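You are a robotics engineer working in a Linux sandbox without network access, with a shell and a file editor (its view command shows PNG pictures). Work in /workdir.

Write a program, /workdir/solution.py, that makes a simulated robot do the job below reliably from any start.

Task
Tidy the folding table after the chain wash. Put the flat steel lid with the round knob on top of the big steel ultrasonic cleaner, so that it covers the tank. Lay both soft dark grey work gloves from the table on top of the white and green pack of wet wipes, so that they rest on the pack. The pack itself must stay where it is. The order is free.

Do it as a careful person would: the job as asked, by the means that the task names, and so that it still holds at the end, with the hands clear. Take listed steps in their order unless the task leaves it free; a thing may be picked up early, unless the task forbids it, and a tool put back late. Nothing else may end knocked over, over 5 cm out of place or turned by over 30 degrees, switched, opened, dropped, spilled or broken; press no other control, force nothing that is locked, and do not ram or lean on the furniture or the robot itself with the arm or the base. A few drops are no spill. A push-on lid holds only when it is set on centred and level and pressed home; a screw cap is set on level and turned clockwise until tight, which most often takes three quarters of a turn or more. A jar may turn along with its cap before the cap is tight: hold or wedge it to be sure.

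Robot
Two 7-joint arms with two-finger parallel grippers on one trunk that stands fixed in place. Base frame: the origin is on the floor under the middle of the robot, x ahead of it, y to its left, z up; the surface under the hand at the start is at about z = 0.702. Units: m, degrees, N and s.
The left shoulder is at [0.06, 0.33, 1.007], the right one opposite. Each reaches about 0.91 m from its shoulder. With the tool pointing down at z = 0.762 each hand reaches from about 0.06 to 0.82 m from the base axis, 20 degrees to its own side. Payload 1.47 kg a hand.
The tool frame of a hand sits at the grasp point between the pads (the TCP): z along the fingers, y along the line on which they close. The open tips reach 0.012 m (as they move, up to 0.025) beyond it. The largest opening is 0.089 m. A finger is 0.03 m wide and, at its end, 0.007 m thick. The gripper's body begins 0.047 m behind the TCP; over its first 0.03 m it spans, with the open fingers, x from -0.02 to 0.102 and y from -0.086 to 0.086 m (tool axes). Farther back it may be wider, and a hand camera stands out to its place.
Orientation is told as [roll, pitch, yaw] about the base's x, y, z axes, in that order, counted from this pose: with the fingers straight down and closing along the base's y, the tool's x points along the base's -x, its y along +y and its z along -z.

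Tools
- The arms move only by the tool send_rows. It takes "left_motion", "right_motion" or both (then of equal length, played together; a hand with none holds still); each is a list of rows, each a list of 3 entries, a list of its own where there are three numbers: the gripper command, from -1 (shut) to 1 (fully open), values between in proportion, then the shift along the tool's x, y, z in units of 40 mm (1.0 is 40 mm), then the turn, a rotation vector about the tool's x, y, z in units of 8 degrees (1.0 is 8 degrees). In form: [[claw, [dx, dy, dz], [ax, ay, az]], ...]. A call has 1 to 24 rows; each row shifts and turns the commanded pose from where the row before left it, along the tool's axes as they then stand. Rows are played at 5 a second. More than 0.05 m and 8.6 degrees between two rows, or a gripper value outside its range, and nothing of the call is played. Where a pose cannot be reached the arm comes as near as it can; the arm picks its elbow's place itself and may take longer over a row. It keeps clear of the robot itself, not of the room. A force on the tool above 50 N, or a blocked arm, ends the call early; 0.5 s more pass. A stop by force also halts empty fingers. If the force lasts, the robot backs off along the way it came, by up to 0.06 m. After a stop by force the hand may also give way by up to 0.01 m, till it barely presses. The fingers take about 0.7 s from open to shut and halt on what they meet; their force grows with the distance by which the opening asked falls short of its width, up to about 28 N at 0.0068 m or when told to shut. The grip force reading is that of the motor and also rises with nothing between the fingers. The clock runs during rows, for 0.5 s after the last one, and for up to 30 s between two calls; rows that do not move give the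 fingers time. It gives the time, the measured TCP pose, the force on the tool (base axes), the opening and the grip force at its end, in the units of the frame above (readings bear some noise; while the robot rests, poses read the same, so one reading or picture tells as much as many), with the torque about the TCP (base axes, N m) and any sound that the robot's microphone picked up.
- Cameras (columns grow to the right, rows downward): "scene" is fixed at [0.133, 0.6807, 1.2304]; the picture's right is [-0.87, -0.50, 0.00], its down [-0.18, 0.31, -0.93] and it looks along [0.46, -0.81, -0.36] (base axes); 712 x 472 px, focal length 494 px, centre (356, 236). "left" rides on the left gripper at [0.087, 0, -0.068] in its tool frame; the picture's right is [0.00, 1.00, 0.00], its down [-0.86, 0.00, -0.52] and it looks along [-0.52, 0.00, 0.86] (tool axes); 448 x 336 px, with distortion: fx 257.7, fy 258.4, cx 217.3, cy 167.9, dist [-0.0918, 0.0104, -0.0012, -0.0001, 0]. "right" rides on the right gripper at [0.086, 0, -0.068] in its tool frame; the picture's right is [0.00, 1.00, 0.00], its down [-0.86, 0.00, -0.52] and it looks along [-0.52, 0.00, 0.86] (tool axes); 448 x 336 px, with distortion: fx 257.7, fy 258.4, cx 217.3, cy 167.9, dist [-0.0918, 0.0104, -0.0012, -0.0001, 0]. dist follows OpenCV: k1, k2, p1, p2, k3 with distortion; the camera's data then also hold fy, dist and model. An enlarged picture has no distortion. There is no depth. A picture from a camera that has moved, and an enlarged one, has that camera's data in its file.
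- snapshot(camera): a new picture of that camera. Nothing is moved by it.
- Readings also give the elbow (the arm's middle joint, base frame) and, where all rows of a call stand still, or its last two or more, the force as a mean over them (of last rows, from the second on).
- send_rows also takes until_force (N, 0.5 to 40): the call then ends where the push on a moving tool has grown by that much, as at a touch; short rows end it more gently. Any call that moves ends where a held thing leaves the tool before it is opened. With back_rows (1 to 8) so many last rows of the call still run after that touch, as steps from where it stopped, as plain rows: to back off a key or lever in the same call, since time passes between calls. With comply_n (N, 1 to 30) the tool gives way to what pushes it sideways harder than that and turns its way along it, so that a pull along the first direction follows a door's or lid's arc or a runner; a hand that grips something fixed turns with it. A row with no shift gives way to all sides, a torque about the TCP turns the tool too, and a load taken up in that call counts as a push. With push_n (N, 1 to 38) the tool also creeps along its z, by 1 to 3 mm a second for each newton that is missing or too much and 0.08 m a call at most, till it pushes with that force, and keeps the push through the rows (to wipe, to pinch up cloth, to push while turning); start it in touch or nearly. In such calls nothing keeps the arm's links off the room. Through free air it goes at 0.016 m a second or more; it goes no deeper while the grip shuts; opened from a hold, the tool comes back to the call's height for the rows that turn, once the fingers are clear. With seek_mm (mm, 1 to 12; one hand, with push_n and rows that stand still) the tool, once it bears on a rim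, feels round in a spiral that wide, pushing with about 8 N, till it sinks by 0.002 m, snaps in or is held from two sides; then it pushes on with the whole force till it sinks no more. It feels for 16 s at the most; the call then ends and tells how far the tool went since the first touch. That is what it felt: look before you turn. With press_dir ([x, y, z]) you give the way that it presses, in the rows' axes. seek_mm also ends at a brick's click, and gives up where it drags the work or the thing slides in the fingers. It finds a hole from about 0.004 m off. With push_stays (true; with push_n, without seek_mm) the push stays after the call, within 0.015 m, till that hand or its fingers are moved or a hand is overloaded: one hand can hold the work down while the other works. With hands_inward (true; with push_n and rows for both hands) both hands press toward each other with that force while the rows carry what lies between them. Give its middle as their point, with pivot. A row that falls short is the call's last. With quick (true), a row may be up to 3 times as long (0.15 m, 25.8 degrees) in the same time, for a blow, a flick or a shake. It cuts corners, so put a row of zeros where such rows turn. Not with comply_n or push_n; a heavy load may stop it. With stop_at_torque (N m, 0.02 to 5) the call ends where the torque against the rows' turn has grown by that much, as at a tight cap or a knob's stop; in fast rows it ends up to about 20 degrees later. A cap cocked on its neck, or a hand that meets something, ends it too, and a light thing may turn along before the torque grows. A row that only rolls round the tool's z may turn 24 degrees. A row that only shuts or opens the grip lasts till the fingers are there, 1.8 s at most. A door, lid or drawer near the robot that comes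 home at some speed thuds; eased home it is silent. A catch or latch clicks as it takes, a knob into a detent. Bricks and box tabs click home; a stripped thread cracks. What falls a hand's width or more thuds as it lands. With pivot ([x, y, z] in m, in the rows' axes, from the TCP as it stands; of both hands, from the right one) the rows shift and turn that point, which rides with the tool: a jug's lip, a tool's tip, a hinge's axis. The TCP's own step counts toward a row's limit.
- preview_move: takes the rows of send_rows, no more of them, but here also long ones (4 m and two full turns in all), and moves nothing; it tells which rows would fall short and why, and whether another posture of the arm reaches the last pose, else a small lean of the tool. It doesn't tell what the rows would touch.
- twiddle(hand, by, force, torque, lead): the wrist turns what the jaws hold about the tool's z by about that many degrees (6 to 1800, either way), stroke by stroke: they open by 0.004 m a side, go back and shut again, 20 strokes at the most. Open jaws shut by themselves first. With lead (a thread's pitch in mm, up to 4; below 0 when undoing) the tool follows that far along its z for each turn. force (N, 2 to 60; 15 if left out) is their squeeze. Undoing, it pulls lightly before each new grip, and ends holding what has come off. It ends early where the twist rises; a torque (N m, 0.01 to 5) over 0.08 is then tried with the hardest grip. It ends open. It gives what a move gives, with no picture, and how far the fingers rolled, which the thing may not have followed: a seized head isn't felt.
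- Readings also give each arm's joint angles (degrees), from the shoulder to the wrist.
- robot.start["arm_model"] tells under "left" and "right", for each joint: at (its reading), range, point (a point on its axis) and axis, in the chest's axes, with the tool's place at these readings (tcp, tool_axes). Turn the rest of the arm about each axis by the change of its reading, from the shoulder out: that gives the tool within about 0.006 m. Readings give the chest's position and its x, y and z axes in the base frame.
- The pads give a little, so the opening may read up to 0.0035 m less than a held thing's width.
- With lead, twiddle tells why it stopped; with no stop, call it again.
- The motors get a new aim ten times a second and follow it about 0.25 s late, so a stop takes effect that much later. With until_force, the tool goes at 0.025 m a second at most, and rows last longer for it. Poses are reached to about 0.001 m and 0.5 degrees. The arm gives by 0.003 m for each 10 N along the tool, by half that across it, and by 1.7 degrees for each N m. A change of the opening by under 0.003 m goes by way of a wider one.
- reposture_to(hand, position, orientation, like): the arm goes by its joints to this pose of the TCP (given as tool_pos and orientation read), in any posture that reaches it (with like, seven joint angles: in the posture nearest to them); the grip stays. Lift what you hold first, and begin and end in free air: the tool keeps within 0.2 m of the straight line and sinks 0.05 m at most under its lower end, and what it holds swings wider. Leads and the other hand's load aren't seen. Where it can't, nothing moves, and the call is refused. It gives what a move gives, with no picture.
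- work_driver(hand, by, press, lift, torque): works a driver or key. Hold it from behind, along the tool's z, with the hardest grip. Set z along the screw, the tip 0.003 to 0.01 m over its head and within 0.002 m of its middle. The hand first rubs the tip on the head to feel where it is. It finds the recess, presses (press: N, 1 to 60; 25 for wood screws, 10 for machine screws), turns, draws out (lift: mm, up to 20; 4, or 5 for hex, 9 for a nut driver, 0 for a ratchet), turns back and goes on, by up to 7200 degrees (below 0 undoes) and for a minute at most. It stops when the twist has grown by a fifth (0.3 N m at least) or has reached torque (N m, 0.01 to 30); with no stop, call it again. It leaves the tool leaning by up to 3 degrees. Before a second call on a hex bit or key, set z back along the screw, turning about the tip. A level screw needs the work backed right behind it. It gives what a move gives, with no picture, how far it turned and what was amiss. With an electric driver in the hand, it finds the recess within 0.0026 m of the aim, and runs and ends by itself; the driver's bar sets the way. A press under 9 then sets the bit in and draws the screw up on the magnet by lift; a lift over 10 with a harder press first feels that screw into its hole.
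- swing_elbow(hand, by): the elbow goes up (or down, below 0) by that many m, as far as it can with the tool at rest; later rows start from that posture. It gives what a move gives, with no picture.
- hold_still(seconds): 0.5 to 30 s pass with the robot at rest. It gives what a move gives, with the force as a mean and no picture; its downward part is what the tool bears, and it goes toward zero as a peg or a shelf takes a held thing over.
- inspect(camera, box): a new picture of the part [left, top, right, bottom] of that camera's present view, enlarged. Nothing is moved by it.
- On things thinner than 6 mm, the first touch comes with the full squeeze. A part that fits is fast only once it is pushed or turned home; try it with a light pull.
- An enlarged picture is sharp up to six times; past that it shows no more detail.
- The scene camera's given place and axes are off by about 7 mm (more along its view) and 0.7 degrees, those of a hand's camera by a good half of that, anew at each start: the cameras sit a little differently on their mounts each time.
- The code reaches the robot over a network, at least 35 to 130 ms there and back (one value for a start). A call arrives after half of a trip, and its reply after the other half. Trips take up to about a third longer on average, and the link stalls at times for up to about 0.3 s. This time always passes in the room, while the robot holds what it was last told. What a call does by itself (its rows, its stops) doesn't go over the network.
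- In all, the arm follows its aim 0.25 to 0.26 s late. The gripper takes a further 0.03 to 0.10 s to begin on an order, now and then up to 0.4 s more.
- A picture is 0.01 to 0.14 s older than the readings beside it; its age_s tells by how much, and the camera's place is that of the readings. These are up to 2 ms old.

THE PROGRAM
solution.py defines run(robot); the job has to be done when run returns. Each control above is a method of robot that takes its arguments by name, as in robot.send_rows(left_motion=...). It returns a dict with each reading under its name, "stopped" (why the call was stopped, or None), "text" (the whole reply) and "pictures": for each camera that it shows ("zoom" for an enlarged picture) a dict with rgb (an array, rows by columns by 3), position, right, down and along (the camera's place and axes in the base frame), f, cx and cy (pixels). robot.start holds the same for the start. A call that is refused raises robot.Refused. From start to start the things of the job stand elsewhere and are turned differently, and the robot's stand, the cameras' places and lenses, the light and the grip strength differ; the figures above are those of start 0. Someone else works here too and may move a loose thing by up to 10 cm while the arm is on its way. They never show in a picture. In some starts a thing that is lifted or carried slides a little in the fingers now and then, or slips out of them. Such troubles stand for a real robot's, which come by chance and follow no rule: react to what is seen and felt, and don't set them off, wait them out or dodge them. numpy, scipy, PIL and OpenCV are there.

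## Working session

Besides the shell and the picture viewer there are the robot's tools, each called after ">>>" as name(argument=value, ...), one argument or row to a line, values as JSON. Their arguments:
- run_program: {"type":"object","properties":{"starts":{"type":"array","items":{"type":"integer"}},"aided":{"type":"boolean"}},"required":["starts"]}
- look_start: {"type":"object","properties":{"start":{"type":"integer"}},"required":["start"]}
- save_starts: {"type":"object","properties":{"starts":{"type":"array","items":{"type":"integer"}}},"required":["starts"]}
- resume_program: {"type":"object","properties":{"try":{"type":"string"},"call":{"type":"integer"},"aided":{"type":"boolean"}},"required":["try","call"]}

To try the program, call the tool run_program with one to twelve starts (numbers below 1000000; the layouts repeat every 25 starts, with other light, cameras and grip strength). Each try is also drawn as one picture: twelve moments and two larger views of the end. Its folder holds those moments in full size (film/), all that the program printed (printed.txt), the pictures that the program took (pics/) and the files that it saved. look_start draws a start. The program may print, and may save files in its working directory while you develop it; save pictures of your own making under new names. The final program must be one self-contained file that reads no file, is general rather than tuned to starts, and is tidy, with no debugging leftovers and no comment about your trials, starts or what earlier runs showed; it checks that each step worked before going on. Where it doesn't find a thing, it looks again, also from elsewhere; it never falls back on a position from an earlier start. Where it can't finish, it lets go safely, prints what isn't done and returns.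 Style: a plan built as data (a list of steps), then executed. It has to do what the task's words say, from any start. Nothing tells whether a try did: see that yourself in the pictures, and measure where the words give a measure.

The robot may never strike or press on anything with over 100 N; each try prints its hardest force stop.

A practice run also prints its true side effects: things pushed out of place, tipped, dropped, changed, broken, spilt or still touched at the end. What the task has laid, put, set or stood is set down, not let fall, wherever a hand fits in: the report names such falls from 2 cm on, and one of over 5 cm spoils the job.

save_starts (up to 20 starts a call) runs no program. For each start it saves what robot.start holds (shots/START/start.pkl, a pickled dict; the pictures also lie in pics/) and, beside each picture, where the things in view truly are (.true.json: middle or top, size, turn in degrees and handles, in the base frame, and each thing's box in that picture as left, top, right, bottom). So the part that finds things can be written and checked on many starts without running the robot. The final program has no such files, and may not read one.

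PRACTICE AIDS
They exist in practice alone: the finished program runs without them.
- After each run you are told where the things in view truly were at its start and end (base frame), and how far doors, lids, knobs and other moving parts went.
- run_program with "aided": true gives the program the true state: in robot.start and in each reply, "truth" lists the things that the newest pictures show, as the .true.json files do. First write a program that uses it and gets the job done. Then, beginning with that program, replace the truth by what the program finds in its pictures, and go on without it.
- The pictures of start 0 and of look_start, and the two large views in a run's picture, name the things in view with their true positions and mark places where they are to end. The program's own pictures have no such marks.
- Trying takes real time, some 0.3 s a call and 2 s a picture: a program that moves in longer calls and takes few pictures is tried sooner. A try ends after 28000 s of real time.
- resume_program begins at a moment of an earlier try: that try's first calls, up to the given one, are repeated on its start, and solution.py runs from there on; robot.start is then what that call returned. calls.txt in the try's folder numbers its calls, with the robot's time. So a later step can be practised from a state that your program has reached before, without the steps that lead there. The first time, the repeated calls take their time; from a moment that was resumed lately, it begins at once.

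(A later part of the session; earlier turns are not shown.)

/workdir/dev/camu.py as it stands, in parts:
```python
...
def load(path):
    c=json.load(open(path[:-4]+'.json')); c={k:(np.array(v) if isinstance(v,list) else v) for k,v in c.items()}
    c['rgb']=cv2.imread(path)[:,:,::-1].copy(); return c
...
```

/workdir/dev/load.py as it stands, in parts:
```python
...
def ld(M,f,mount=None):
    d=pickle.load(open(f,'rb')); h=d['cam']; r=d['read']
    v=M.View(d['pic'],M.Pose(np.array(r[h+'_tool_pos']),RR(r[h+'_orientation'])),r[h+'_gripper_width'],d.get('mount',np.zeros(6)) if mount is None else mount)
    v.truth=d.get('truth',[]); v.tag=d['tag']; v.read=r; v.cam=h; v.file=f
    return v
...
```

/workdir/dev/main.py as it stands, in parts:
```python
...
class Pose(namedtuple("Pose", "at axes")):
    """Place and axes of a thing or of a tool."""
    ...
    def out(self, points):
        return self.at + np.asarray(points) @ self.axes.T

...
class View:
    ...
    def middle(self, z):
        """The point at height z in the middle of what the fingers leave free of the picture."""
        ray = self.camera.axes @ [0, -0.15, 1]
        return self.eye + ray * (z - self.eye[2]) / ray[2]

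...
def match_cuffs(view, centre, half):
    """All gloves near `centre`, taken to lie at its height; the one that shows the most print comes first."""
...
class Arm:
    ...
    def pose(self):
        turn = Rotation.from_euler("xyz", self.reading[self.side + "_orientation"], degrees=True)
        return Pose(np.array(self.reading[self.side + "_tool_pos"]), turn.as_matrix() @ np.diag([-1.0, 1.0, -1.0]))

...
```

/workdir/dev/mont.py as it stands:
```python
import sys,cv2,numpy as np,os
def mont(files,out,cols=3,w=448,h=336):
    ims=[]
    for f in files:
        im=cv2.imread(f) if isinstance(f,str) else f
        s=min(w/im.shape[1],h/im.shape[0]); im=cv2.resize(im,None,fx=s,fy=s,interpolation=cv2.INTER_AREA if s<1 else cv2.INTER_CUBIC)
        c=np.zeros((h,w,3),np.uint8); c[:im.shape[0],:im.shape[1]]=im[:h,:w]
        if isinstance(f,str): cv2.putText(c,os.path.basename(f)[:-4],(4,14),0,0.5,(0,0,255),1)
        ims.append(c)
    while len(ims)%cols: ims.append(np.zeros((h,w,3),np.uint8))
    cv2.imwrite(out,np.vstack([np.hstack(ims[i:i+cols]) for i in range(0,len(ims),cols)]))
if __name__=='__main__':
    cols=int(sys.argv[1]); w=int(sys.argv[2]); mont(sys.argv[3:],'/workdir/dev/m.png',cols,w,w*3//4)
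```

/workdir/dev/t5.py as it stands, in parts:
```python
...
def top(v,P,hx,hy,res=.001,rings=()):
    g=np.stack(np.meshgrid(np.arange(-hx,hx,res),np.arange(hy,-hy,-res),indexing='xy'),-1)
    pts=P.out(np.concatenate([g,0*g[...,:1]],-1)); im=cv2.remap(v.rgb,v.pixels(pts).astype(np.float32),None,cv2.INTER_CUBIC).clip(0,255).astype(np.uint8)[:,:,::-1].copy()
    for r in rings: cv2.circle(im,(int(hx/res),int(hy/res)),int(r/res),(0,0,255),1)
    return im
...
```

```bash
cd /workdir && sed -n 480,1000p dev/main.py
```

```text
    def azimuth(self, pose):
        """The camera's bearing, counted the way round that this wrist can turn from its rest."""
        return wrap(pose.yaw + 20 * self.sign) - 20 * self.sign

    def twist(self, pose):
        return abs(self.azimuth(pose) - bearing(pose.at - self.shoulder))

    def reaches(self, pose):
        x, y, z = pose.into(self.shoulder)
        return math.hypot(z + 0.247, math.hypot(x, y) - 0.076) < 0.632

    def path(self, goals, step=0.04):
        """Poses, one for each row, that lead through the goals."""
        poses, start = [], self.pose
        for goal in goals:
            first, turn = self.azimuth(start), self.azimuth(goal) - self.azimuth(start)
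            tilt = about_z(-first) @ start.axes
            swing = Rotation.from_matrix(about_z(-first - turn) @ goal.axes @ tilt.T).as_rotvec(degrees=True)
            count = math.ceil(max(np.linalg.norm(goal.at - start.at) / step, math.hypot(turn, *swing) / 7, 1))
            for t in np.arange(1, count + 1) / count:
                axes = about_z(first + t * turn) @ Rotation.from_rotvec(t * swing, degrees=True).as_matrix() @ tilt
                poses.append(Pose(start.at + t * (goal.at - start.at), axes))
            start = goal
        return poses

    def play(self, poses, openings=None, **options):
        """Send poses as rows; tell whether they ended at a touch that was asked for."""
        openings = [self.opening] * len(poses) if openings is None else openings
        self.opening = openings[-1]
        for first in range(0, len(poses), 24):
            rows, here = [], self.pose
            for pose, opening in zip(poses[first:first + 24], openings[first:]):
                step = here.inverse().carrying(pose)
                turn = Rotation.from_matrix(step.axes).as_rotvec(degrees=True)
                rows.append([2 * opening / FULL_OPENING - 1, (step.at / 0.04).tolist(), (turn / 8).tolist()])
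                here = pose
            try:
                self.reading = self.robot.send_rows(**{self.side + "_motion": rows}, **options)
            except self.robot.Refused as refusal:
                raise Trouble(f"a move was refused: {refusal}") from refusal
            stopped = self.reading["stopped"]
            if stopped and "as much as was asked" in stopped:
                return True
            if stopped:
                raise Trouble(stopped)
        return False

    def move(self, *goals, step=0.04):
        self.play(self.path(goals, step))
        if np.linalg.norm(self.pose.at - goals[-1].at) > 0.012:
            raise Trouble(f"the {self.side} hand fell short of its goal")

    def feel(self, goal, force=4.0, step=0.003):
        """Creep toward a goal; tell whether something was touched on the way."""
        return self.play(self.path([goal], step), until_force=force)

    def grip(self, opening):
        self.play([self.pose] * 4, [opening] * 4)

    def rest(self, seconds):
        self.reading = self.robot.hold_still(seconds=seconds)

    def look(self):
        picture = self.robot.snapshot(camera=self.side)["pictures"][self.side]
        return View(picture, self.pose, self.width, self.mount)


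class Block(namedtuple("Block", "top half radius")):
    """An upright obstacle: the pose of its top, half its sides, and a radius added all round."""

    def gap(self, points):
        local = self.top.into(points)
        beyond = np.abs(local[..., :2]) - self.half
        aside = np.linalg.norm(np.maximum(beyond, 0), axis=-1) + np.minimum(beyond.max(axis=-1), 0) - self.radius
        above = local[..., 2]
        return np.min(np.hypot(np.maximum(aside, 0), np.maximum(above, 0)) + np.minimum(np.maximum(aside, above), 0))


def routes(start, goal):
    """Ways from one pose to another, the shortest and lowest first."""
    yield [goal]
    for z in sorted([start.at[2], goal.at[2], *np.arange(0.86, 1.2, 0.06)]):
        up, over = (pose.shifted(max(0.0, z - pose.at[2]) * UP) for pose in (start, goal))
        inboard = np.array([0.4, (start.at[1] + goal.at[1]) / 2, z])
        yield [over, goal]
        yield [up, over, goal]
        yield [up, Pose(inboard, goal.axes), over, goal]
        yield [up, Pose(inboard, start.axes), Pose(inboard, goal.axes), over, goal]


# ------------------------------------------------------------------- the job

CAMERA = np.array([0.087, 0, -0.068])
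LOOKOUTS = {"left": [(0.5, 0.15), (0.65, 0.3), (0.4, -0.05), (0.4, 0.35), (0.6, -0.05)],
            "right": [(0.5, -0.35), (0.5, -0.05), (0.7, -0.35), (0.35, -0.45), (0.7, 0.0)]}
KNOB_OPENING = 0.055
CUFF_OPENING = 0.086
CUFF_DEPTH = 0.029                          # from the trim to where the fingers take the cuff
LID_LOAD = grid(0.163, 0.086, 0.0407) - 0.009 * UP
GLOVE_LOAD = np.array([(x, y, -drop * x) for x in (0.1, 0.2) for y in (-0.045, 0.045) for drop in (0, 0.55)])


class Job:
    """The steps of the job, and what they have found out about the table."""

    def __init__(self, robot):
        self.left, self.right = Arm(robot, "left"), Arm(robot, "right")
        self.rim = self.pack = self.pot = None
        self.lid = self.seat = self.held_lid = None
        self.cuff = None
        self.laid = []
        self.taken_from = None

    # Getting about

    def obstacles(self):
        blocks = []
        if self.rim:
            blocks.append(Block(self.rim, (0.165, 0.09), 0))
        if self.pack:
            blocks.append(Block(self.pack, PACK_HALF - 0.01, 0.01))
        if self.pot:
            blocks += [Block(self.pot.shifted(rise * UP), (0, 0), radius)
                       for rise, radius in ((-0.025, 0.108), (0.01, 0.094), (0.3, 0.055))]
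        for cuff in self.laid:
            blocks.append(Block(Pose(cuff.out([0.112, 0, 0.02]), cuff.axes), (0.112, 0.045), 0))
        return blocks

    def gap(self, poses, body):
        """The least distance between the obstacles and a body, given in tool axes, at any of the poses."""
        points = np.vstack([pose.out(body) for pose in poses])
        return min([1.0] + [block.gap(points) for block in self.obstacles()])

    def travel(self, arm, goal, load=(), step=0.04):
        """Go to a pose by the lowest route that keeps hand and load clear."""
        start = arm.pose
        body = np.vstack([hand_points(max(arm.opening, arm.width)), *load])
        at_ends = self.gap([start, goal], body) - 0.002
        best = (min(0.005, at_ends), None)
        for route in routes(start, goal):
            if all(map(arm.reaches, route[:-1])):
                gap = self.gap(arm.path(route, 0.015), body)
                if gap > best[0]:
                    best = (gap, route)
                if gap > min(0.025, at_ends):
                    break
        if best[1] is None:
            raise Trouble(f"there is no clear way for the {arm.side} hand")
        arm.move(*best[1], step=step)

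    def look_at(self, arm, target, azimuth=0.0, distance=0.42, tilt=21):
        """Take a picture of a place, from straight above it or as near to that as the arm gets."""
        sight = np.array([-math.sin(math.radians(21)), 0, math.cos(math.radians(21))])
        for turn, extra in product((0, -25, 25, -50, 50), range(0, 35, 5)):
            axes = lean(azimuth + turn, tilt + extra)
            pose = Pose(target - axes @ (CAMERA + distance * sight), axes)
            if arm.reaches(pose) and arm.twist(pose) < 150 and self.gap([pose], hand_points(FULL_OPENING)) > 0.02:
                arm.opening = FULL_OPENING
                self.travel(arm, pose)
                return arm.look()
        raise Trouble(f"the {arm.side} camera cannot get a view")

    def search(self, arm, spot, name, z, near=()):
        """Look for a thing from where the hand is, then from one lookout after another."""
        found = spot(arm.look())
        for place in [*near, *LOOKOUTS[arm.side]]:
            if found is None:
                found = spot(self.look_at(arm, np.r_[place[:2], z], distance=0.45, tilt=21 + 80 * (z - TABLE_Z)))
        if found is None:
            raise Trouble(f"{name} is nowhere to be seen")
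        return found

    def park(self, arm):
        arm.opening = FULL_OPENING
        self.travel(arm, Pose(np.array([0.33, 0.4 * arm.sign, 1.13]), lean(0, 15)))

    def recover(self, arm):
        """Set down what the hand still holds where it came from, let go and rise."""
        arm.rest(1.5)
        taken_from, self.taken_from = self.taken_from, None
        if taken_from and arm.opening == 0 and arm.width > 0.002:
            self.travel(arm, taken_from.shifted(0.12 * UP), step=0.03)
            arm.move(taken_from.shifted(0.03 * UP), step=0.02)
            arm.feel(taken_from)
        if arm.opening < KNOB_OPENING:
            arm.grip(CUFF_OPENING if arm is self.left else KNOB_OPENING)
        rise = min(0.12, 1.05 - arm.pose.at[2])
        if rise > 0:
            arm.move(arm.pose.shifted(rise * UP), step=0.02)

    # Taking stock

    def find_pack(self):
        self.pack = self.search(self.left, spot_pack, "the pack of wipes", PACK_Z)

    def calibrate_right_camera(self):
        """The lid, seen from three sides, shows how the camera sits on its mount."""
        lid = self.search(self.right, spot_lid, "the lid", LID_Z)
        views = [self.look_at(self.right, lid.at, azimuth, tilt=tilt) for azimuth, tilt in ((130, 5), (50, 15), (-30, 30))]
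        lid, mount = fit_outline(views, LID_EDGES, lid._replace(at=np.r_[lid.at[:2], LID_Z], axes=about_z(lid.yaw)),
                                 slack=0.014, calibrate=True)
        for view in views:
            view.mount = mount
        if not all(is_lid(view, lid, 0.75) for view in views):
            raise Trouble("the views of the lid do not agree")
        self.lid, self.right.mount = lid, mount

    def find_cleaner(self):
        ahead = [(0.72, 0.0), (0.72, -0.15), (0.72, 0.15)]
        self.rim = self.search(self.right, spot_rim, "the cleaner", RIM_Z, ahead)
        rim = spot_rim(self.view_of_tank(self.right))
        if rim is None or np.linalg.norm(rim.at - self.rim.at) > 0.015:
            raise Trouble("the views of the cleaner do not agree")
        self.rim = rim

    def view_of_tank(self, arm):
        return self.look_at(arm, self.rim.at, -15 * arm.sign, 0.31, 42)

    def calibrate_left_camera(self):
        """The top of the cleaner, whose place the right camera has measured, does the same for the left camera."""
        covered = self.lid is not None and np.linalg.norm(self.lid.at - self.rim.at) < 0.02
        edges, known = (LID_EDGES, self.lid) if covered else (RIM_EDGES, self.rim)
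        views = [self.look_at(self.left, known.at, azimuth, 0.33, 42) for azimuth in (-45, 5)]
        known, mount = fit_outline(views, edges, known, KNOWN, slack=0.014, calibrate=True)
        for view in views:
            view.mount = mount
        if not all(support(view, edges, known)[0] > 0.6 for view in views):
            raise Trouble("the left camera does not see the cleaner where the right one did")
        self.left.mount = mount

    def find_pot(self):
        rough = self.search(self.left, spot_pot, "the pot", POT_Z, [self.rim.at + [-0.1, 0.25, 0]])
        self.pot = rough
        self.pot = spot_pot(self.look_at(self.left, rough.at, 0, 0.36, 40)) or rough

    # The lid

    def seats(self):
        return [Pose.level(*self.rim.at + 0.001 * UP, self.rim.yaw + turn) for turn in (0, 180)]

    def find_lid(self):
        rough = self.search(self.right, spot_lid, "the lid", LID_Z, [self.lid.at] if self.lid else [])
        on_cleaner = rough.at[2] > RIM_Z - 0.05
        view = self.view_of_tank(self.right) if on_cleaner else self.look_at(self.right, rough.at, 0, 0.38)
        self.lid = self.follow_lid(view, rough, FREE, 0.012)

    @staticmethod
    def follow_lid(view, expected, spread, slack=0.008):
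        lid = fit_outline([view], LID_EDGES, expected, spread, slack)[0]
        if not is_lid(view, lid):
            raise Trouble("the lid is not where it was")
        return lid

    def choose_knob_grip(self):
        """The most upright grip, in the lid's axes, with which the hand reaches both the lid and the cleaner."""
        arm, options = self.right, []
        for turn, tilt, seat in product(range(0, 360, 5), range(16, 48, 2), self.seats()):
            grip = Pose(KNOB + 0.012 * UP - 0.004 * heading(turn), lean(turn, tilt))
            ends = [self.lid.carrying(grip), seat.carrying(grip)]
            if all(arm.reaches(end.shifted(rise * UP)) and arm.twist(end) < 140 for end in ends for rise in (0, 0.06)):
                crowding = max(0.0, 0.025 - self.gap(ends[:1], hand_points(KNOB_OPENING)))
                options.append((tilt + 0.15 * arm.twist(ends[0]) + 0.03 * arm.twist(ends[1]) + 1500 * crowding, grip, seat))
        if not options:
            raise Trouble("the lid is out of reach")
        return min(options, key=lambda option: option[0])[1:]

    def grasp_lid(self):
        arm = self.right
        grip, self.seat = self.choose_knob_grip()
        arm.opening = KNOB_OPENING
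        self.travel(arm, self.lid.carrying(grip).shifted(0.06 * UP))
        self.lid = self.follow_lid(arm.look(), self.lid, NEAR)
        grasp = self.lid.carrying(grip)
        arm.move(grasp.shifted(0.035 * UP), step=0.02)
        arm.feel(grasp)
        self.lid = self.follow_lid(arm.look(), self.lid, NEAR)
        if np.linalg.norm(self.lid.carrying(grip).at - arm.pose.at) > 0.005:
            raise Trouble("the fingers are not round the knob")
        arm.grip(0)
        self.check_knob_held()
        self.taken_from = arm.pose
        self.held_lid = arm.pose.inverse().carrying(self.lid)

    def check_knob_held(self):
        if abs(self.right.width - KNOB_WIDTH) > 0.007:
            raise Trouble("the knob is not between the fingers")

    def place_for_hand(self, rise):
        """See how the lid now sits in the fingers; give the hand's pose that holds it `rise` above its seat."""
        self.check_knob_held()
        arm = self.right
        view, expected = arm.look(), arm.pose.carrying(self.held_lid)
        for slack in 0.005, 0.012, 0.025:
            lid = fit_outline([view], LID_EDGES, expected, HELD, slack)[0]
            if support(view, FLANGE_EDGES, lid)[0] > 0.7:
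                self.held_lid = arm.pose.inverse().carrying(lid)
                return self.seat.shifted(rise * UP).carrying(self.held_lid.inverse())
        raise Trouble("the lid has shifted too far in the fingers")

    def carry_lid(self):
        arm = self.right
        arm.move(arm.pose.shifted(np.clip(self.seat.at[2] + 0.04 - self.lid.at[2], 0.03, 0.125) * UP), step=0.02)
        goal = self.place_for_hand(0.04)
        self.travel(arm, goal, [self.held_lid.out(LID_LOAD)], step=0.03)

    def seat_lid(self):
        arm = self.right
        arm.move(self.place_for_hand(0.017), step=0.008)
        home = self.place_for_hand(0.0)
        arm.move(home.shifted(0.015 * UP), step=0.005)
        arm.feel(home.shifted(-0.005 * UP), step=0.0015)
        for radius in 0.003, 0.0055:
            if arm.pose.at[2] > home.at[2] + 0.002:
                self.ease_in(radius)
        self.taken_from = None
        arm.grip(KNOB_OPENING)
        arm.move(arm.pose.shifted(0.04 * UP - 0.03 * arm.pose.axes[:, 2]), step=0.02)

    def ease_in(self, radius):
        """Circle under a light push till the lid's recess drops into the tank."""
        here = self.right.pose
        circle = [here.nudged(np.r_[radius * min(1, k / 12) * heading(52 * k), 0, 0, 6 * radius * math.sin(1.3 * k)])
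                  for k in range(21)]
        self.right.play([here, *circle, here, here], push_n=3, comply_n=4, press_dir=(-UP @ here.axes).tolist())

    def check_lid(self):
        self.lid = self.follow_lid(self.view_of_tank(self.right), self.seat, FREE, 0.012)
        offset = self.seat.into(self.lid.at)
        if np.linalg.norm(offset[:2]) > 0.005 or offset[2] > 0.003 or self.lid.axes[2, 2] < math.cos(math.radians(1.3)):
            raise Trouble("the lid does not sit flat on the tank")

    # The gloves

    def on_pack(self, cuff):
        middle = self.pack.into(cuff.at_height(PACK_Z + 0.01).out([0.11, 0, 0]))
        return bool(np.all(np.abs(middle[:2]) < PACK_HALF - [0.05, 0.015]))

    def spot_loose_glove(self, view):
        cuffs = match_cuffs(view, view.middle(TABLE_Z + 0.018), 0.4)
        return next((cuff for cuff in cuffs if cuff.lettering and not self.on_pack(cuff)), None)

    @staticmethod
    def follow_cuff(view, expected, within):
        cuffs = [cuff for cuff in match_cuffs(view, expected.at, within + 0.05)
                 if np.linalg.norm(cuff.pose.at - expected.at) < within]
        if not cuffs:
            raise Trouble("the glove is not where it was")
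        return min(cuffs, key=lambda cuff: np.linalg.norm(cuff.pose.at - expected.at))

    def find_glove(self):
        """Two sights of a glove's cuff give its place and height."""
        arm = self.left
        near = [self.cuff.out([0.08, 0, 0])] if self.cuff else []
        rough = self.search(arm, self.spot_loose_glove, "a glove that is not on the pack", TABLE_Z, near).pose
        first = self.follow_cuff(self.look_at(arm, rough.out([0.05, 0, 0]), rough.yaw, 0.27, 28), rough, 0.06)
        second = self.follow_cuff(self.look_at(arm, first.pose.out([0.05, 0, 0]), first.pose.yaw, 0.23, 2),
                                  first.pose, 0.06)
        at, miss = cross_sights(first, second)
        if miss > 0.006 or not TABLE_Z - 0.005 < at[2] < PACK_Z + 0.05:
            raise Trouble("the views of the glove do not agree")
        self.cuff = second.at_height(max(at[2], TABLE_Z + GLOVE_THICKNESS))

    def choose_cuff_grip(self, cuff):
        """The hand's pose across a cuff that stays clearest of the things round it, and its gap to them."""
        options = []
        for depth, turn, tilt in product((0, -0.005, 0.005), (0, -5, 5, -10, 10), (0, 5, 10, 15)):
            axes = lean(cuff.yaw + turn, tilt)
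            tips = cuff.out([CUFF_DEPTH + depth, 0, 0.0005 - GLOVE_THICKNESS + 0.011 * math.sin(math.radians(tilt))])
            pose = Pose(tips - tip_reach(CUFF_OPENING) * axes[:, 2], axes)
            if self.left.reaches(pose) and self.left.twist(pose) < 155:
                gap = self.gap([pose], hand_points(CUFF_OPENING))
                options.append((min(gap, 0.012) - 0.0004 * abs(turn) - 0.0002 * tilt - 0.4 * abs(depth), pose, gap))
        if not options:
            raise Trouble("the glove is out of reach")
        return max(options, key=lambda option: option[0])[1:]

    def grasp_glove(self):
        arm = self.left
        grasp, gap = self.choose_cuff_grip(self.cuff)
        if gap < -0.005:
            raise Trouble("the glove lies too close to other things")
        arm.opening = CUFF_OPENING
        self.travel(arm, grasp.shifted(0.04 * UP), step=0.025)
        arm.feel(grasp, force=3)
        self.follow_cuff(arm.look(), self.cuff, 0.012)
        if arm.pose.at[2] > grasp.at[2] + 0.005:
            raise Trouble("the fingers met something above the cuff")
        start = arm.pose
        freer = max((-1, 1), key=lambda side: self.gap([start], finger_corners(CUFF_OPENING, side)))
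        openings = [0.08, 0.072, 0.064, 0.056, 0.046, 0.035, 0.024, 0.012, 0, 0, 0]
        arm.play([start.shifted(start.axes @ [0, freer * (CUFF_OPENING - max(opening, 0.012)) / 2,
                                              tip_reach(CUFF_OPENING) - tip_reach(opening)])
                  for opening in openings], openings)
        self.taken_from = arm.pose
        self.check_cuff_held()
        arm.move(arm.pose.shifted(0.08 * UP), step=0.02)
        self.check_cuff_held()

    def check_cuff_held(self):
        if self.left.width < 0.002:
            raise Trouble("the cuff is not between the fingers")

    def choose_bed(self):
        """Where the hand is to let go so that the glove lies along the free half of the pack."""
        arm, options = self.left, []
        for end, side, aside, tilt in product((0, 180), (-1, 1), (0.04, 0.033, 0.026, 0.02), (15, 8)):
            along = Pose.level(*self.pack.at, self.pack.yaw + end)
            bed = Pose.level(*along.out([-0.112, side * aside, 0]), along.yaw - side * (aside - 0.028) * 400)
            pose = Pose(bed.out([CUFF_DEPTH - 0.004, 0, 0.035]), lean(bed.yaw, tilt))
            if not arm.reaches(pose) or arm.twist(pose) > 150:
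                continue
            middle = bed.out([0.11, 0, 0])
            overlap = sum(max(0.0, 0.065 - abs(along.into(cuff.out([0.11, 0, 0]))[1] - along.into(middle)[1]))
                          + 0.01 * (abs(wrap(cuff.yaw - bed.yaw)) > 90) for cuff in self.laid)
            crowding = max(0.0, 0.015 - self.gap([pose.shifted(0.03 * UP)], hand_points(CUFF_OPENING)))
            cost = (3 * crowding + overlap + 0.04 - aside + 0.0002 * (15 - tilt) + 0.002 * side
                    + 0.00005 * abs(arm.azimuth(pose) - 40))
            options.append((cost, pose))
        if not options:
            raise Trouble("the pack is out of reach")
        return min(options, key=lambda option: option[0])[1]

    def lay_glove(self):
        arm = self.left
        release = self.choose_bed()
        self.travel(arm, release.shifted(0.1 * UP), [GLOVE_LOAD @ lean(0, 8)], step=0.03)
        self.check_cuff_held()
        arm.move(release.shifted(0.015 * UP), step=0.015)
        arm.feel(release.shifted(-0.016 * UP), force=3, step=0.002)
        self.check_cuff_held()
        self.taken_from = None
        arm.grip(CUFF_OPENING)
        arm.move(arm.pose.shifted(0.09 * UP), step=0.015)

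    def count_gloves(self):
        """From straight above the pack, what shows over its top lies on it."""
        view = self.look_at(self.left, self.pack.at, 0, 0.33)
        score, pack = match_pack(view, self.pack.at, 0.25)
        if score > 0.4:
            self.pack = pack
        self.laid = [cuff.pose for cuff in match_cuffs(view, self.pack.at + 0.01 * UP, 0.2) if self.on_pack(cuff)]
        return len(self.laid)

    def check_gloves(self, wanted):
        if self.count_gloves() < wanted:
            raise Trouble("the glove does not lie on the pack")


Task = namedtuple("Task", "name arm steps tries")


def make_plan(job):
    left, right = job.left, job.right
    move_glove = [job.count_gloves, job.find_glove, job.grasp_glove, job.lay_glove]
    return [
        Task("find the pack", left, [job.find_pack, partial(job.park, left)], 2),
        Task("calibrate the right camera", right, [job.calibrate_right_camera], 3),
        Task("find the cleaner", right, [job.find_cleaner], 3),
        Task("put the lid on the cleaner", right,
             [job.find_lid, job.grasp_lid, job.carry_lid, job.seat_lid, job.check_lid], 7),
        Task("take the right hand away", right, [partial(job.park, right)], 2),
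        Task("calibrate the left camera", left, [job.calibrate_left_camera], 2),
        Task("find the pot", left, [job.find_pot], 1),
        Task("lay the first glove on the pack", left, [*move_glove, partial(job.check_gloves, 1)], 6),
        Task("lay the second glove on the pack", left, [*move_glove[1:], partial(job.check_gloves, 2)], 6),
        Task("take the left hand away", left, [partial(job.park, left)], 2),
    ]


def carry_out(job, task):
    for _ in range(task.tries):
        try:
            for step in task.steps:
                step()
            return True
        except Trouble as trouble:
            print(f"{task.name}: {trouble}")
            try:
                job.recover(task.arm)
            except Trouble as further:
                print(f"{task.name}: while letting go, {further}")
    return False


def run(robot):
    job = Job(robot)
    undone = [task.name for task in make_plan(job) if not carry_out(job, task)]
    print("Not done: " + "; ".join(undone) if undone else "The lid covers the tank and both gloves lie on the pack.")
```

```bash
cd /workdir && cat dev/wrap.py dev/mk.sh dev/load.py dev/vm.py dev/ed.py; ls runs | tail -20; ls runs/013_start0
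```

```text
# ---- dev wrapper
import pickle, sys, traceback
_LOG=open('log.txt','w'); _N=[0]; _T={}
def log(*a): print(*a,file=_LOG,flush=True)
def _r(v,k=1000): return np.round(np.asarray(v,float)*k,1).tolist()
def _ps(p): return None if p is None else (_r(p.at),round(p.yaw,1),round(math.degrees(math.acos(min(1,abs(p.axes[2,2])))),1))
def _caller():
    return '>'.join([f.name for f in traceback.extract_stack() if hasattr(Job,f.name) and f.name!='__init__'][:3])
def _tr(r):
    out=[]
    for t in r.get('truth',[]):
        if t['name']=='steel lid': out.append(('lid',[round(x*1000) for x in t['centre']],t['yaw'],t['tilt']))
        if t['name']=='wet wipes pack': out.append(('pack',[round(x*1000) for x in t['centre']],t['yaw']))
        if t['name']=='work glove': out.append(('gl',[round(x*1000) for x in t['centre']],t['top_z']))
    new=[o for o in out if o not in _T.get('last',[])]; _T['last']=(_T.get('last',[]) if not new else [])+out
    return new or ''
class _Rob:
    def __init__(s,r): s.r=r; s.start=r.start; s.Refused=r.Refused; s.last=r.start
    def send_rows(s,**k):
        s.last=L=s.r.send_rows(**k); h='left' if 'left_motion' in k else 'right'
        log(' ',_caller(),len(k[h+'_motion']),'t',L['time_s'],_r(L[h+'_tool_pos']),L[h+'_orientation'],'F',L[h+'_ft_force'],'w',L[h+'_gripper_width'],(L['stopped'] or '')[:90],*[L[v] for v in L if 'sound' in v or 'hear' in v],_tr(L))
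        return L
    def hold_still(s,**k): s.last=s.r.hold_still(**k); return s.last
    def snapshot(s,camera):
        r=s.r.snapshot(camera=camera); _N[0]+=1; tag=_caller().split('>')[0]
        pickle.dump({'pic':r['pictures'][camera],'truth':r.get('truth',[]),'tag':tag,'cam':camera,'mount':getattr(_J[0],camera).mount,'read':{k:v for k,v in s.last.items() if k not in('pictures','truth','text','arm_model')}},open(f'v{_N[0]:02d}_{tag}.pkl','wb'))
        log('  pic',_N[0],_caller(),_tr(r)); return r
_J=[None]
def _hook(name):
    f=getattr(Job,name)
    def g(s,*a,**k):
        try: r=f(s,*a,**k)
        except Trouble as e: log('TROUBLE',name,e); raise
        if name.startswith('choose'): log('STEP',name,[_ps(x) if isinstance(x,Pose) else x for x in ([r] if isinstance(r,Pose) else r)])
        else: log('STEP',name,*[f'{k}={_ps(getattr(s,k))}' for k in('rim','pack','pot','lid','cuff') if k in name or (k,name) in(('rim','find_cleaner'),('cuff','find_glove'),('pack','count_gloves'))],*([[_ps(p) for p in s.laid]] if 'count' in name else []),*([_r(s.left.mount),_r(s.right.mount)] if 'calib' in name else []))
        return r
    g.__name__=name; setattr(Job,name,g)
for _n in list(vars(Job)):
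    if _n.startswith(('find_','calibrate','grasp','carry','seat_','check_lid','count','lay_','choose','ease','drag','recover')): _hook(_n)
_init=Job.__init__
def _i(s,r): _init(s,r); _J[0]=s
Job.__init__=_i
_run=run
def run(robot): _run(_Rob(robot))
#!/bin/bash
cd /workdir/dev; cat main.py wrap.py $1 > ../solution.py; python -m pyflakes main.py 2>/dev/null; python -c "import ast;ast.parse(open('../solution.py').read())"
import pickle,glob,sys,json,cv2,numpy as np
sys.path.insert(0,'/workdir/dev')
from mont import mont
def RR(rpy):
    from scipy.spatial.transform import Rotation
    return Rotation.from_euler('xyz',rpy,degrees=True).as_matrix()@np.diag([-1.,1.,-1.])
def ld(M,f,mount=None):
    d=pickle.load(open(f,'rb')); h=d['cam']; r=d['read']
    v=M.View(d['pic'],M.Pose(np.array(r[h+'_tool_pos']),RR(r[h+'_orientation'])),r[h+'_gripper_width'],d.get('mount',np.zeros(6)) if mount is None else mount)
    v.truth=d.get('truth',[]); v.tag=d['tag']; v.read=r; v.cam=h; v.file=f
    return v
def tr(v,name): return [t for t in v.truth if t['name']==name]
def draw(v,edges=None,pose=None,s=2):
    im=v.rgb[:,:,::-1].astype(np.uint8).copy(); im[v.clear==0]=im[v.clear==0]//2+np.array([60,0,0],np.uint8)
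    im=cv2.resize(im,None,fx=s,fy=s,interpolation=cv2.INTER_CUBIC)
    if edges is not None:
        for u in v.pixels(pose.out(edges[:,:3])):
            cv2.circle(im,tuple(((u+.5)*s-.5).round().astype(int).tolist()),1,(0,0,255),-1)
    return im
import sys,pickle,cv2,os
sys.path.insert(0,'/workdir/dev')
from mont import mont
ims=[]
for f in sys.argv[3:]:
    im=pickle.load(open(f,'rb'))['pic']['rgb'][:,:,::-1].copy()
    cv2.putText(im,f.split('start',1)[1][:-4],(4,14),0,0.5,(0,0,255),1); ims.append(im)
w=int(sys.argv[2]); mont(ims,'/workdir/dev/m.png',int(sys.argv[1]),w,w*3//4)
P='/workdir/dev/main.py'
class Ed:
    def __init__(s): s.t=open(P).read()
    def rep(s,a,b):
        assert s.t.count(a)==1,(s.t.count(a),a); s.t=s.t.replace(a,b)
    def between(s,a,b,new):
        assert s.t.count(a)==1,(s.t.count(a),a); i=s.t.index(a); j=s.t.index(b,i+1); s.t=s.t[:i]+new+s.t[j:]
    def __enter__(s): return s
    def __exit__(s,e,*a):
        if e is None: open(P,'w').write(s.t)
003_start0
004_start0
005_start0
006_start4
007_start4
008_start4
009_start1
009_start2
009_start3
009_start4
010_start3
011_start3
012_start0
013_start0
013_start1
013_start2
calls.txt
film
film.png
log.txt
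pics
printed.txt
solution.py
v01_find_pack.pkl
v02_calibrate_right_camera.pkl
v03_calibrate_right_camera.pkl
v04_calibrate_right_camera.pkl
v05_calibrate_right_camera.pkl
v06_find_cleaner.pkl
v07_find_cleaner.pkl
v08_find_cleaner.pkl
v09_find_lid.pkl
v10_find_lid.pkl
v11_find_lid.pkl
v12_grasp_lid.pkl
v13_grasp_lid.pkl
v14_carry_lid.pkl
v15_seat_lid.pkl
v16_seat_lid.pkl
v17_check_lid.pkl
v18_calibrate_left_camera.pkl
v19_calibrate_left_camera.pkl
v20_find_pot.pkl
v21_find_pot.pkl
v22_find_pot.pkl
v23_count_gloves.pkl
v24_find_glove.pkl
v25_find_glove.pkl
v26_find_glove.pkl
v27_find_glove.pkl
v28_grasp_glove.pkl
v29_count_gloves.pkl
v30_find_glove.pkl
v31_find_glove.pkl
v32_find_glove.pkl
v33_find_glove.pkl
v34_grasp_glove.pkl
v35_count_gloves.pkl
v36_find_glove.pkl
v37_find_glove.pkl
v38_find_glove.pkl
v39_find_glove.pkl
v40_grasp_glove.pkl
v41_count_gloves.pkl
v42_find_glove.pkl
v43_find_glove.pkl
v44_find_glove.pkl
v45_find_glove.pkl
v46_grasp_glove.pkl
v47_check_gloves.pkl
v48_find_glove.pkl
v49_find_glove.pkl
v50_find_glove.pkl
v51_find_glove.pkl
v52_grasp_glove.pkl
v53_check_gloves.pkl
v54_find_glove.pkl
v55_find_glove.pkl
v56_find_glove.pkl
v57_find_glove.pkl
v58_find_glove.pkl
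v59_find_glove.pkl
v60_find_glove.pkl
v61_find_glove.pkl
v62_find_glove.pkl
v63_find_glove.pkl
v64_find_glove.pkl
v65_find_glove.pkl
v66_find_glove.pkl
v67_find_glove.pkl
v68_find_glove.pkl
v69_find_glove.pkl
v70_find_glove.pkl
v71_find_glove.pkl
v72_find_glove.pkl
```

```bash
cd /workdir && ls runs/013_start*/v*_check_gloves.pkl && python dev/vm.py 3 600 $(ls $PWD/runs/013_start*/v*_check_gloves.pkl | head -9)
```

```text
runs/013_start0/v47_check_gloves.pkl
runs/013_start0/v53_check_gloves.pkl
runs/013_start1/v28_check_gloves.pkl
runs/013_start1/v33_check_gloves.pkl
runs/013_start2/v34_check_gloves.pkl
runs/013_start2/v39_check_gloves.pkl
```

View /workdir/dev/m.png

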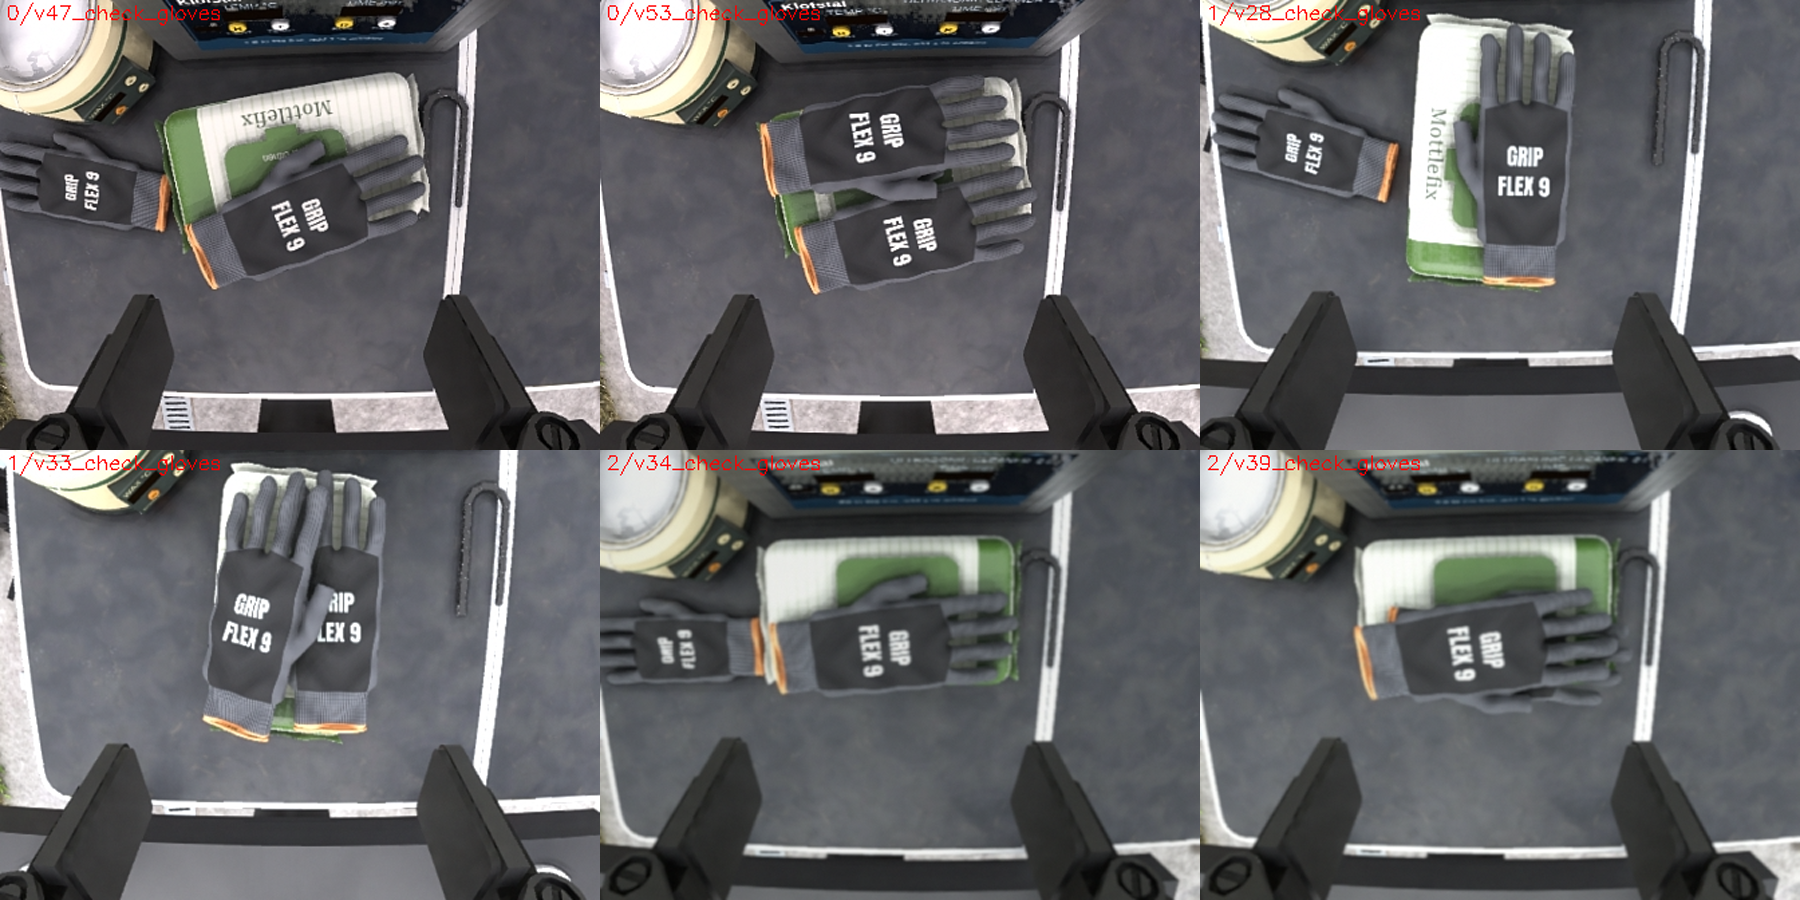

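View /workdir/start0/pics/000_scene.png

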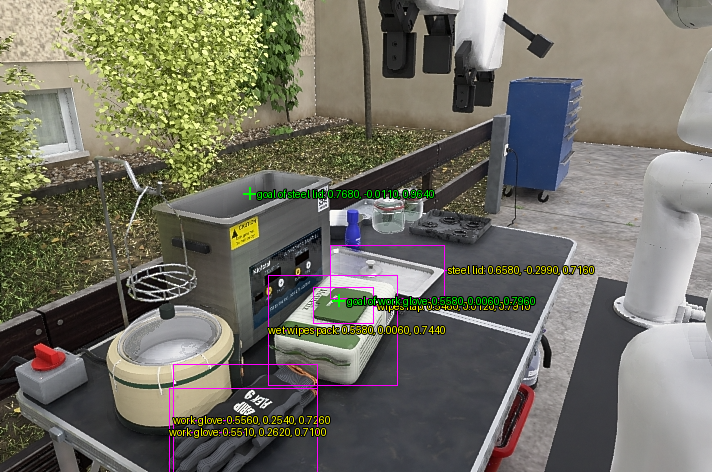

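```bash
cd /workdir && grep -hE "STEP count|TROUBLE|pic .*check_gloves" runs/013_start*/log.txt | cut -c1-260 | head -60
```

```text
STEP count_gloves pack=([557.6, 7.1, 792.0], 99.0, 0.0) []
TROUBLE grasp_glove the fingers met something above the cuff
STEP count_gloves pack=([556.6, 6.1, 792.0], 99.0, 0.0) []
TROUBLE grasp_glove the fingers met something above the cuff
STEP count_gloves pack=([555.6, 8.1, 792.0], 99.0, 0.0) []
TROUBLE grasp_glove the fingers met something above the cuff
STEP count_gloves pack=([557.6, 7.1, 792.0], 99.0, 0.0) []
  pic 47 check_gloves>count_gloves>look_at 
STEP count_gloves pack=([562.6, 9.1, 792.0], 99.0, 0.0) [([471.9, 97.9, 802.0], -70.4, 0.0)]
  pic 53 check_gloves>count_gloves>look_at 
STEP count_gloves pack=([562.6, 9.1, 792.0], 99.0, 0.0) [([568.6, 126.8, 802.0], -77.3, 0.0)]
TROUBLE find_glove the glove is not where it was
TROUBLE find_glove the glove is not where it was
TROUBLE find_glove the glove is not where it was
TROUBLE find_glove the glove is not where it was
TROUBLE find_glove the glove is not where it was
STEP count_gloves pack=([448.8, 3.6, 792.0], 174.0, 0.0) []
  pic 28 check_gloves>count_gloves>look_at 
STEP count_gloves pack=([448.8, 3.6, 792.0], 174.0, 0.0) [([335.5, -26.0, 802.0], -1.3, 0.0)]
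  pic 33 check_gloves>count_gloves>look_at 
STEP count_gloves pack=([448.8, 3.6, 792.0], 174.0, 0.0) []
TROUBLE find_glove a glove that is not on the pack is nowhere to be seen
TROUBLE find_glove a glove that is not on the pack is nowhere to be seen
TROUBLE find_glove a glove that is not on the pack is nowhere to be seen
TROUBLE find_glove a glove that is not on the pack is nowhere to be seen
TROUBLE find_glove a glove that is not on the pack is nowhere to be seen
STEP count_gloves pack=([519.2, -50.1, 792.0], -87.0, 0.0) []
TROUBLE grasp_glove the glove is not where it was
STEP count_gloves pack=([521.2, -48.1, 792.0], -87.0, 0.0) []
  pic 34 check_gloves>count_gloves>look_at 
STEP count_gloves pack=([521.2, -48.1, 792.0], -87.0, 0.0) [([489.1, 76.1, 802.0], -92.1, 0.0)]
  pic 39 check_gloves>count_gloves>look_at 
STEP count_gloves pack=([521.2, -48.1, 792.0], -87.0, 0.0) [([475.6, 68.9, 802.0], -86.3, 0.0)]
TROUBLE find_glove a glove that is not on the pack is nowhere to be seen
TROUBLE find_glove a glove that is not on the pack is nowhere to be seen
TROUBLE find_glove a glove that is not on the pack is nowhere to be seen
TROUBLE find_glove a glove that is not on the pack is nowhere to be seen
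TROUBLE find_glove a glove that is not on the pack is nowhere to be seen
```

```bash
cd /workdir/dev && cat t8.py t5.py t4.py mont.py; python -c "
import json;print(json.dumps(json.load(open('/workdir/shots/0/pics/000_scene.true.json')))[:1800])"; ls /workdir/shots/0 /workdir/shots/0/pics
```

```text
from load import *
import main as M
for D in sys.argv[1:]:
  prev=None
  for f in sorted(glob.glob(f'{D}/v*glove*.pkl'))[:30]:
    v=ld(M,f); gs=tr(v,'work glove')
    if not gs: continue
    g=max(gs,key=lambda t:t['top_z']); c=np.array(g['corners']); o=c[np.argsort(c[:,1])[:2]].mean(0)
    x=M.match_cuffs(v,np.r_[o[:2],g['top_z']-.002],.2)
    print(f.split('/')[-1][:-4],round(M.bearing(g['centre']-o)),[(((k.pose.at-o)*1000).round().tolist()[:2],round(k.pose.yaw),k.lettering) for k in x], [np.round(z,4) for z in M.cross_sights(prev[0],x[0])] if prev and x and np.linalg.norm(prev[0].eye-x[0].eye)>.03 else '')
    prev=x
from load import *
import main as M, time
from t4 import start
ims=[];ML={}
def top(v,P,hx,hy,res=.001,rings=()):
    g=np.stack(np.meshgrid(np.arange(-hx,hx,res),np.arange(hy,-hy,-res),indexing='xy'),-1)
    pts=P.out(np.concatenate([g,0*g[...,:1]],-1)); im=cv2.remap(v.rgb,v.pixels(pts).astype(np.float32),None,cv2.INTER_CUBIC).clip(0,255).astype(np.uint8)[:,:,::-1].copy()
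    for r in rings: cv2.circle(im,(int(hx/res),int(hy/res)),int(r/res),(0,0,255),1)
    return im
if __name__=='__main__':
  for s in (1,2,3,4):
    fs=sorted(glob.glob(f'/workdir/runs/009_start{s}/v*.pkl')); V={}
    for f in fs:
        v=ld(M,f)
        if v.cam=='left' or v.tag=='rim': V.setdefault(v.tag,[]).append(v)
    vs=[V[t][0] for t in('start','left90','survey','glovenear') if t in V]
    pk=[t for v in vs for t in tr(v,'wet wipes pack')][0]
    sc,p=M.match_pack(vs[0],np.array([.5,0]),.35)
    q,m=M.fit_outline(vs,M.FLAP_EDGES,p,calibrate=True,slack=.012)
    for l in V.values():
        for v in l: v.mount=m
    ML[s]=m
    print(s,((q.at-pk['centre'])*1000).round(1),round(q.yaw-pk['yaw'],1),(m*1000).round(1),[np.round(M.support(v,M.FLAP_EDGES,q),2).tolist() for v in vs])
    C=np.array(tr(V['rim'][0],'cleaner rim')[0]['top'])
    if s in(2,3):
      for z in(.82,.85):
        for v in [V['start'][0],V['survey'][0],V['glovenear'][0],V['final'][0]]:
            ims.append(top(v,M.Pose.level(C[0]-.063,C[1]+.27,z,-90),.16,.12,.0008,(.06,.08)))
  mont(ims,'m.png',4,400,300); pickle.dump(ML,open('mountsL.pkl','wb'))
from load import *
import main as M, time
def start(s,h):
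    d=pickle.load(open(f'/workdir/shots/{s}/start.pkl','rb'))
    v=M.View(d['pictures'][h],M.Pose(np.array(d[h+'_tool_pos']),RR(d[h+'_orientation'])),.0887,np.zeros(6))
    v.truth=[t for k in('left','right','scene') for t in json.load(open(f'/workdir/shots/{s}/pics/000_{k}.true.json'))['things']]
    return v
if __name__=='__main__':
  for s in range(25):
    v=start(s,'left'); pk=tr(v,'wet wipes pack')[0]; C=np.array(tr(v,'cleaner rim')[0]['top']); t0=time.time()
    sc,p=M.match_pack(v,np.array([.5,0]),.35); t1=time.time()
    sp,q=M.match_pot(v,np.array([.65,.25]),.25); t2=time.time()
    g=max(tr(v,'work glove'),key=lambda t:t['top_z']); c=np.array(g['corners']); a=c[np.argsort(c[:,1])[:2]].mean(0)
    cu=M.match_cuffs(v,np.array([.5,.15,.725]),.35); t3=time.time()
    print(s,'pack',round(sc,2),((p.at-pk['centre'])[:2]*1000).round(),round(M.wrap(p.yaw-pk['yaw'])),'pot',round(sp,2),((q.at-C)[:2]*1000).round(),'cuffs',[(((k.pose.at-a)[:2]*1000).round().tolist(),round(k.pose.yaw),k.lettering) for k in cu],np.round([t1-t0,t2-t1,t3-t2],1))
import sys,cv2,numpy as np,os
def mont(files,out,cols=3,w=448,h=336):
    ims=[]
    for f in files:
        im=cv2.imread(f) if isinstance(f,str) else f
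        s=min(w/im.shape[1],h/im.shape[0]); im=cv2.resize(im,None,fx=s,fy=s,interpolation=cv2.INTER_AREA if s<1 else cv2.INTER_CUBIC)
        c=np.zeros((h,w,3),np.uint8); c[:im.shape[0],:im.shape[1]]=im[:h,:w]
        if isinstance(f,str): cv2.putText(c,os.path.basename(f)[:-4],(4,14),0,0.5,(0,0,255),1)
        ims.append(c)
    while len(ims)%cols: ims.append(np.zeros((h,w,3),np.uint8))
    cv2.imwrite(out,np.vstack([np.hstack(ims[i:i+cols]) for i in range(0,len(ims),cols)]))
if __name__=='__main__':
    cols=int(sys.argv[1]); w=int(sys.argv[2]); mont(sys.argv[3:],'/workdir/dev/m.png',cols,w,w*3//4)
{"time_s": 0.0, "things": [{"name": "steel lid", "centre": [0.658, -0.299, 0.716], "size": [0.171, 0.326, 0.028], "yaw": -90.0, "tilt": 0, "foot_top_z": [0.702, 0.73], "handles": [[0.658, -0.299, 0.727]], "box": [330, 245, 444, 298]}, {"name": "cleaner rim", "top": [0.768, -0.011, 0.964], "size": [0.32, 0.176], "yaw": -88.0}, {"name": "work glove", "centre": [0.556, 0.254, 0.726], "corners": [[0.606, 0.349, 0.72], [0.546, 0.367, 0.724], [0.516, 0.151, 0.727], [0.579, 0.149, 0.723]], "top_z": 0.737, "box": [173, 364, 317, 472]}, {"name": "wet wipes pack", "centre": [0.558, 0.006, 0.744], "size": [0.25, 0.15, 0.084], "yaw": 100.0, "tilt": 0, "foot_top_z": [0.702, 0.786], "box": [268, 275, 397, 385]}, {"name": "work glove", "centre": [0.551, 0.262, 0.71], "corners": [[0.595, 0.36, 0.707], [0.521, 0.366, 0.706], [0.507, 0.165, 0.707], [0.569, 0.155, 0.711]], "top_z": 0.72, "box": [169, 388, 317, 472]}, {"name": "wipes flap", "centre": [0.546, 0.012, 0.791], "handles": [[0.59, 0.02, 0.792]], "moves": "turns", "axis": [0.18, -0.98, 0.0], "pivot": [0.505, 0.005, 0.791], "now": -0.0, "shut_open": [0.0, 150.0], "box": [313, 287, 373, 323]}]}
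/workdir/shots/0:
pics
start.pkl

/workdir/shots/0/pics:
000_left.json
000_left.png
000_left.true.json
000_right.json
000_right.png
000_right.true.json
000_scene.json
000_scene.png
000_scene.true.json
```

```bash
cd /workdir/dev && cat > t9.py <<'E'
from load import *
import main as M
from t5 import top
ims=[]
def add(v,P):
    im=top(v,M.Pose(P.out([.1,0,0]),P.axes),.14,.07,.0005)
    for x in np.arange(0,.25,.02): cv2.line(im,(int((x+.04)/.0005),0),(int((x+.04)/.0005),12),(0,0,255),1)
    for y in np.arange(-.06,.07,.02): cv2.line(im,(0,int((y+.07)/.0005)),(12,int((y+.07)/.0005)),(0,0,255),1)
    ims.append(im)
for s,n,z in ((0,26,.7347),(0,50,.718),(1,25,.7347),(1,30,.718),(2,37,.718),(0,47,.803),(1,28,.803),(2,34,.803),(2,39,.815)):
    f=glob.glob(f'/workdir/runs/013_start{s}/v{n}_*.pkl')[0]; v=ld(M,f)
    c=M.match_cuffs(v,v.middle(z),.25)
    c=sorted(c,key=lambda k:np.linalg.norm(k.mark-v.middle(z)))
    print(f[-30:],[(k.pose.at.round(3).tolist(),round(k.pose.yaw),k.lettering) for k in c])
    if c: add(v,c[0].pose)
mont(ims,'m.png',3,560,280)
E
python t9.py
```

```text
/013_start0/v26_find_glove.pkl [([0.54, 0.15, 0.735], 80, 875)]
/013_start0/v50_find_glove.pkl [([0.513, 0.165, 0.718], 80, 883), ([0.452, 0.057, 0.718], -71, 0)]
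/013_start1/v25_find_glove.pkl [([0.493, 0.1, 0.735], 82, 869)]
/013_start1/v30_find_glove.pkl [([0.435, 0.121, 0.718], 75, 885)]
/013_start2/v37_find_glove.pkl [([0.479, 0.111, 0.718], 91, 604), ([0.493, -0.041, 0.718], -97, 0), ([0.461, -0.041, 0.718], -84, 0)]
13_start0/v47_check_gloves.pkl [([0.472, 0.098, 0.803], -70, 912)]
13_start1/v28_check_gloves.pkl [([0.336, -0.026, 0.803], -1, 712), ([0.438, 0.094, 0.803], 73, 786)]
13_start2/v34_check_gloves.pkl [([0.479, 0.057, 0.803], -86, 535)]
13_start2/v39_check_gloves.pkl [([0.477, 0.064, 0.815], -86, 560)]
```

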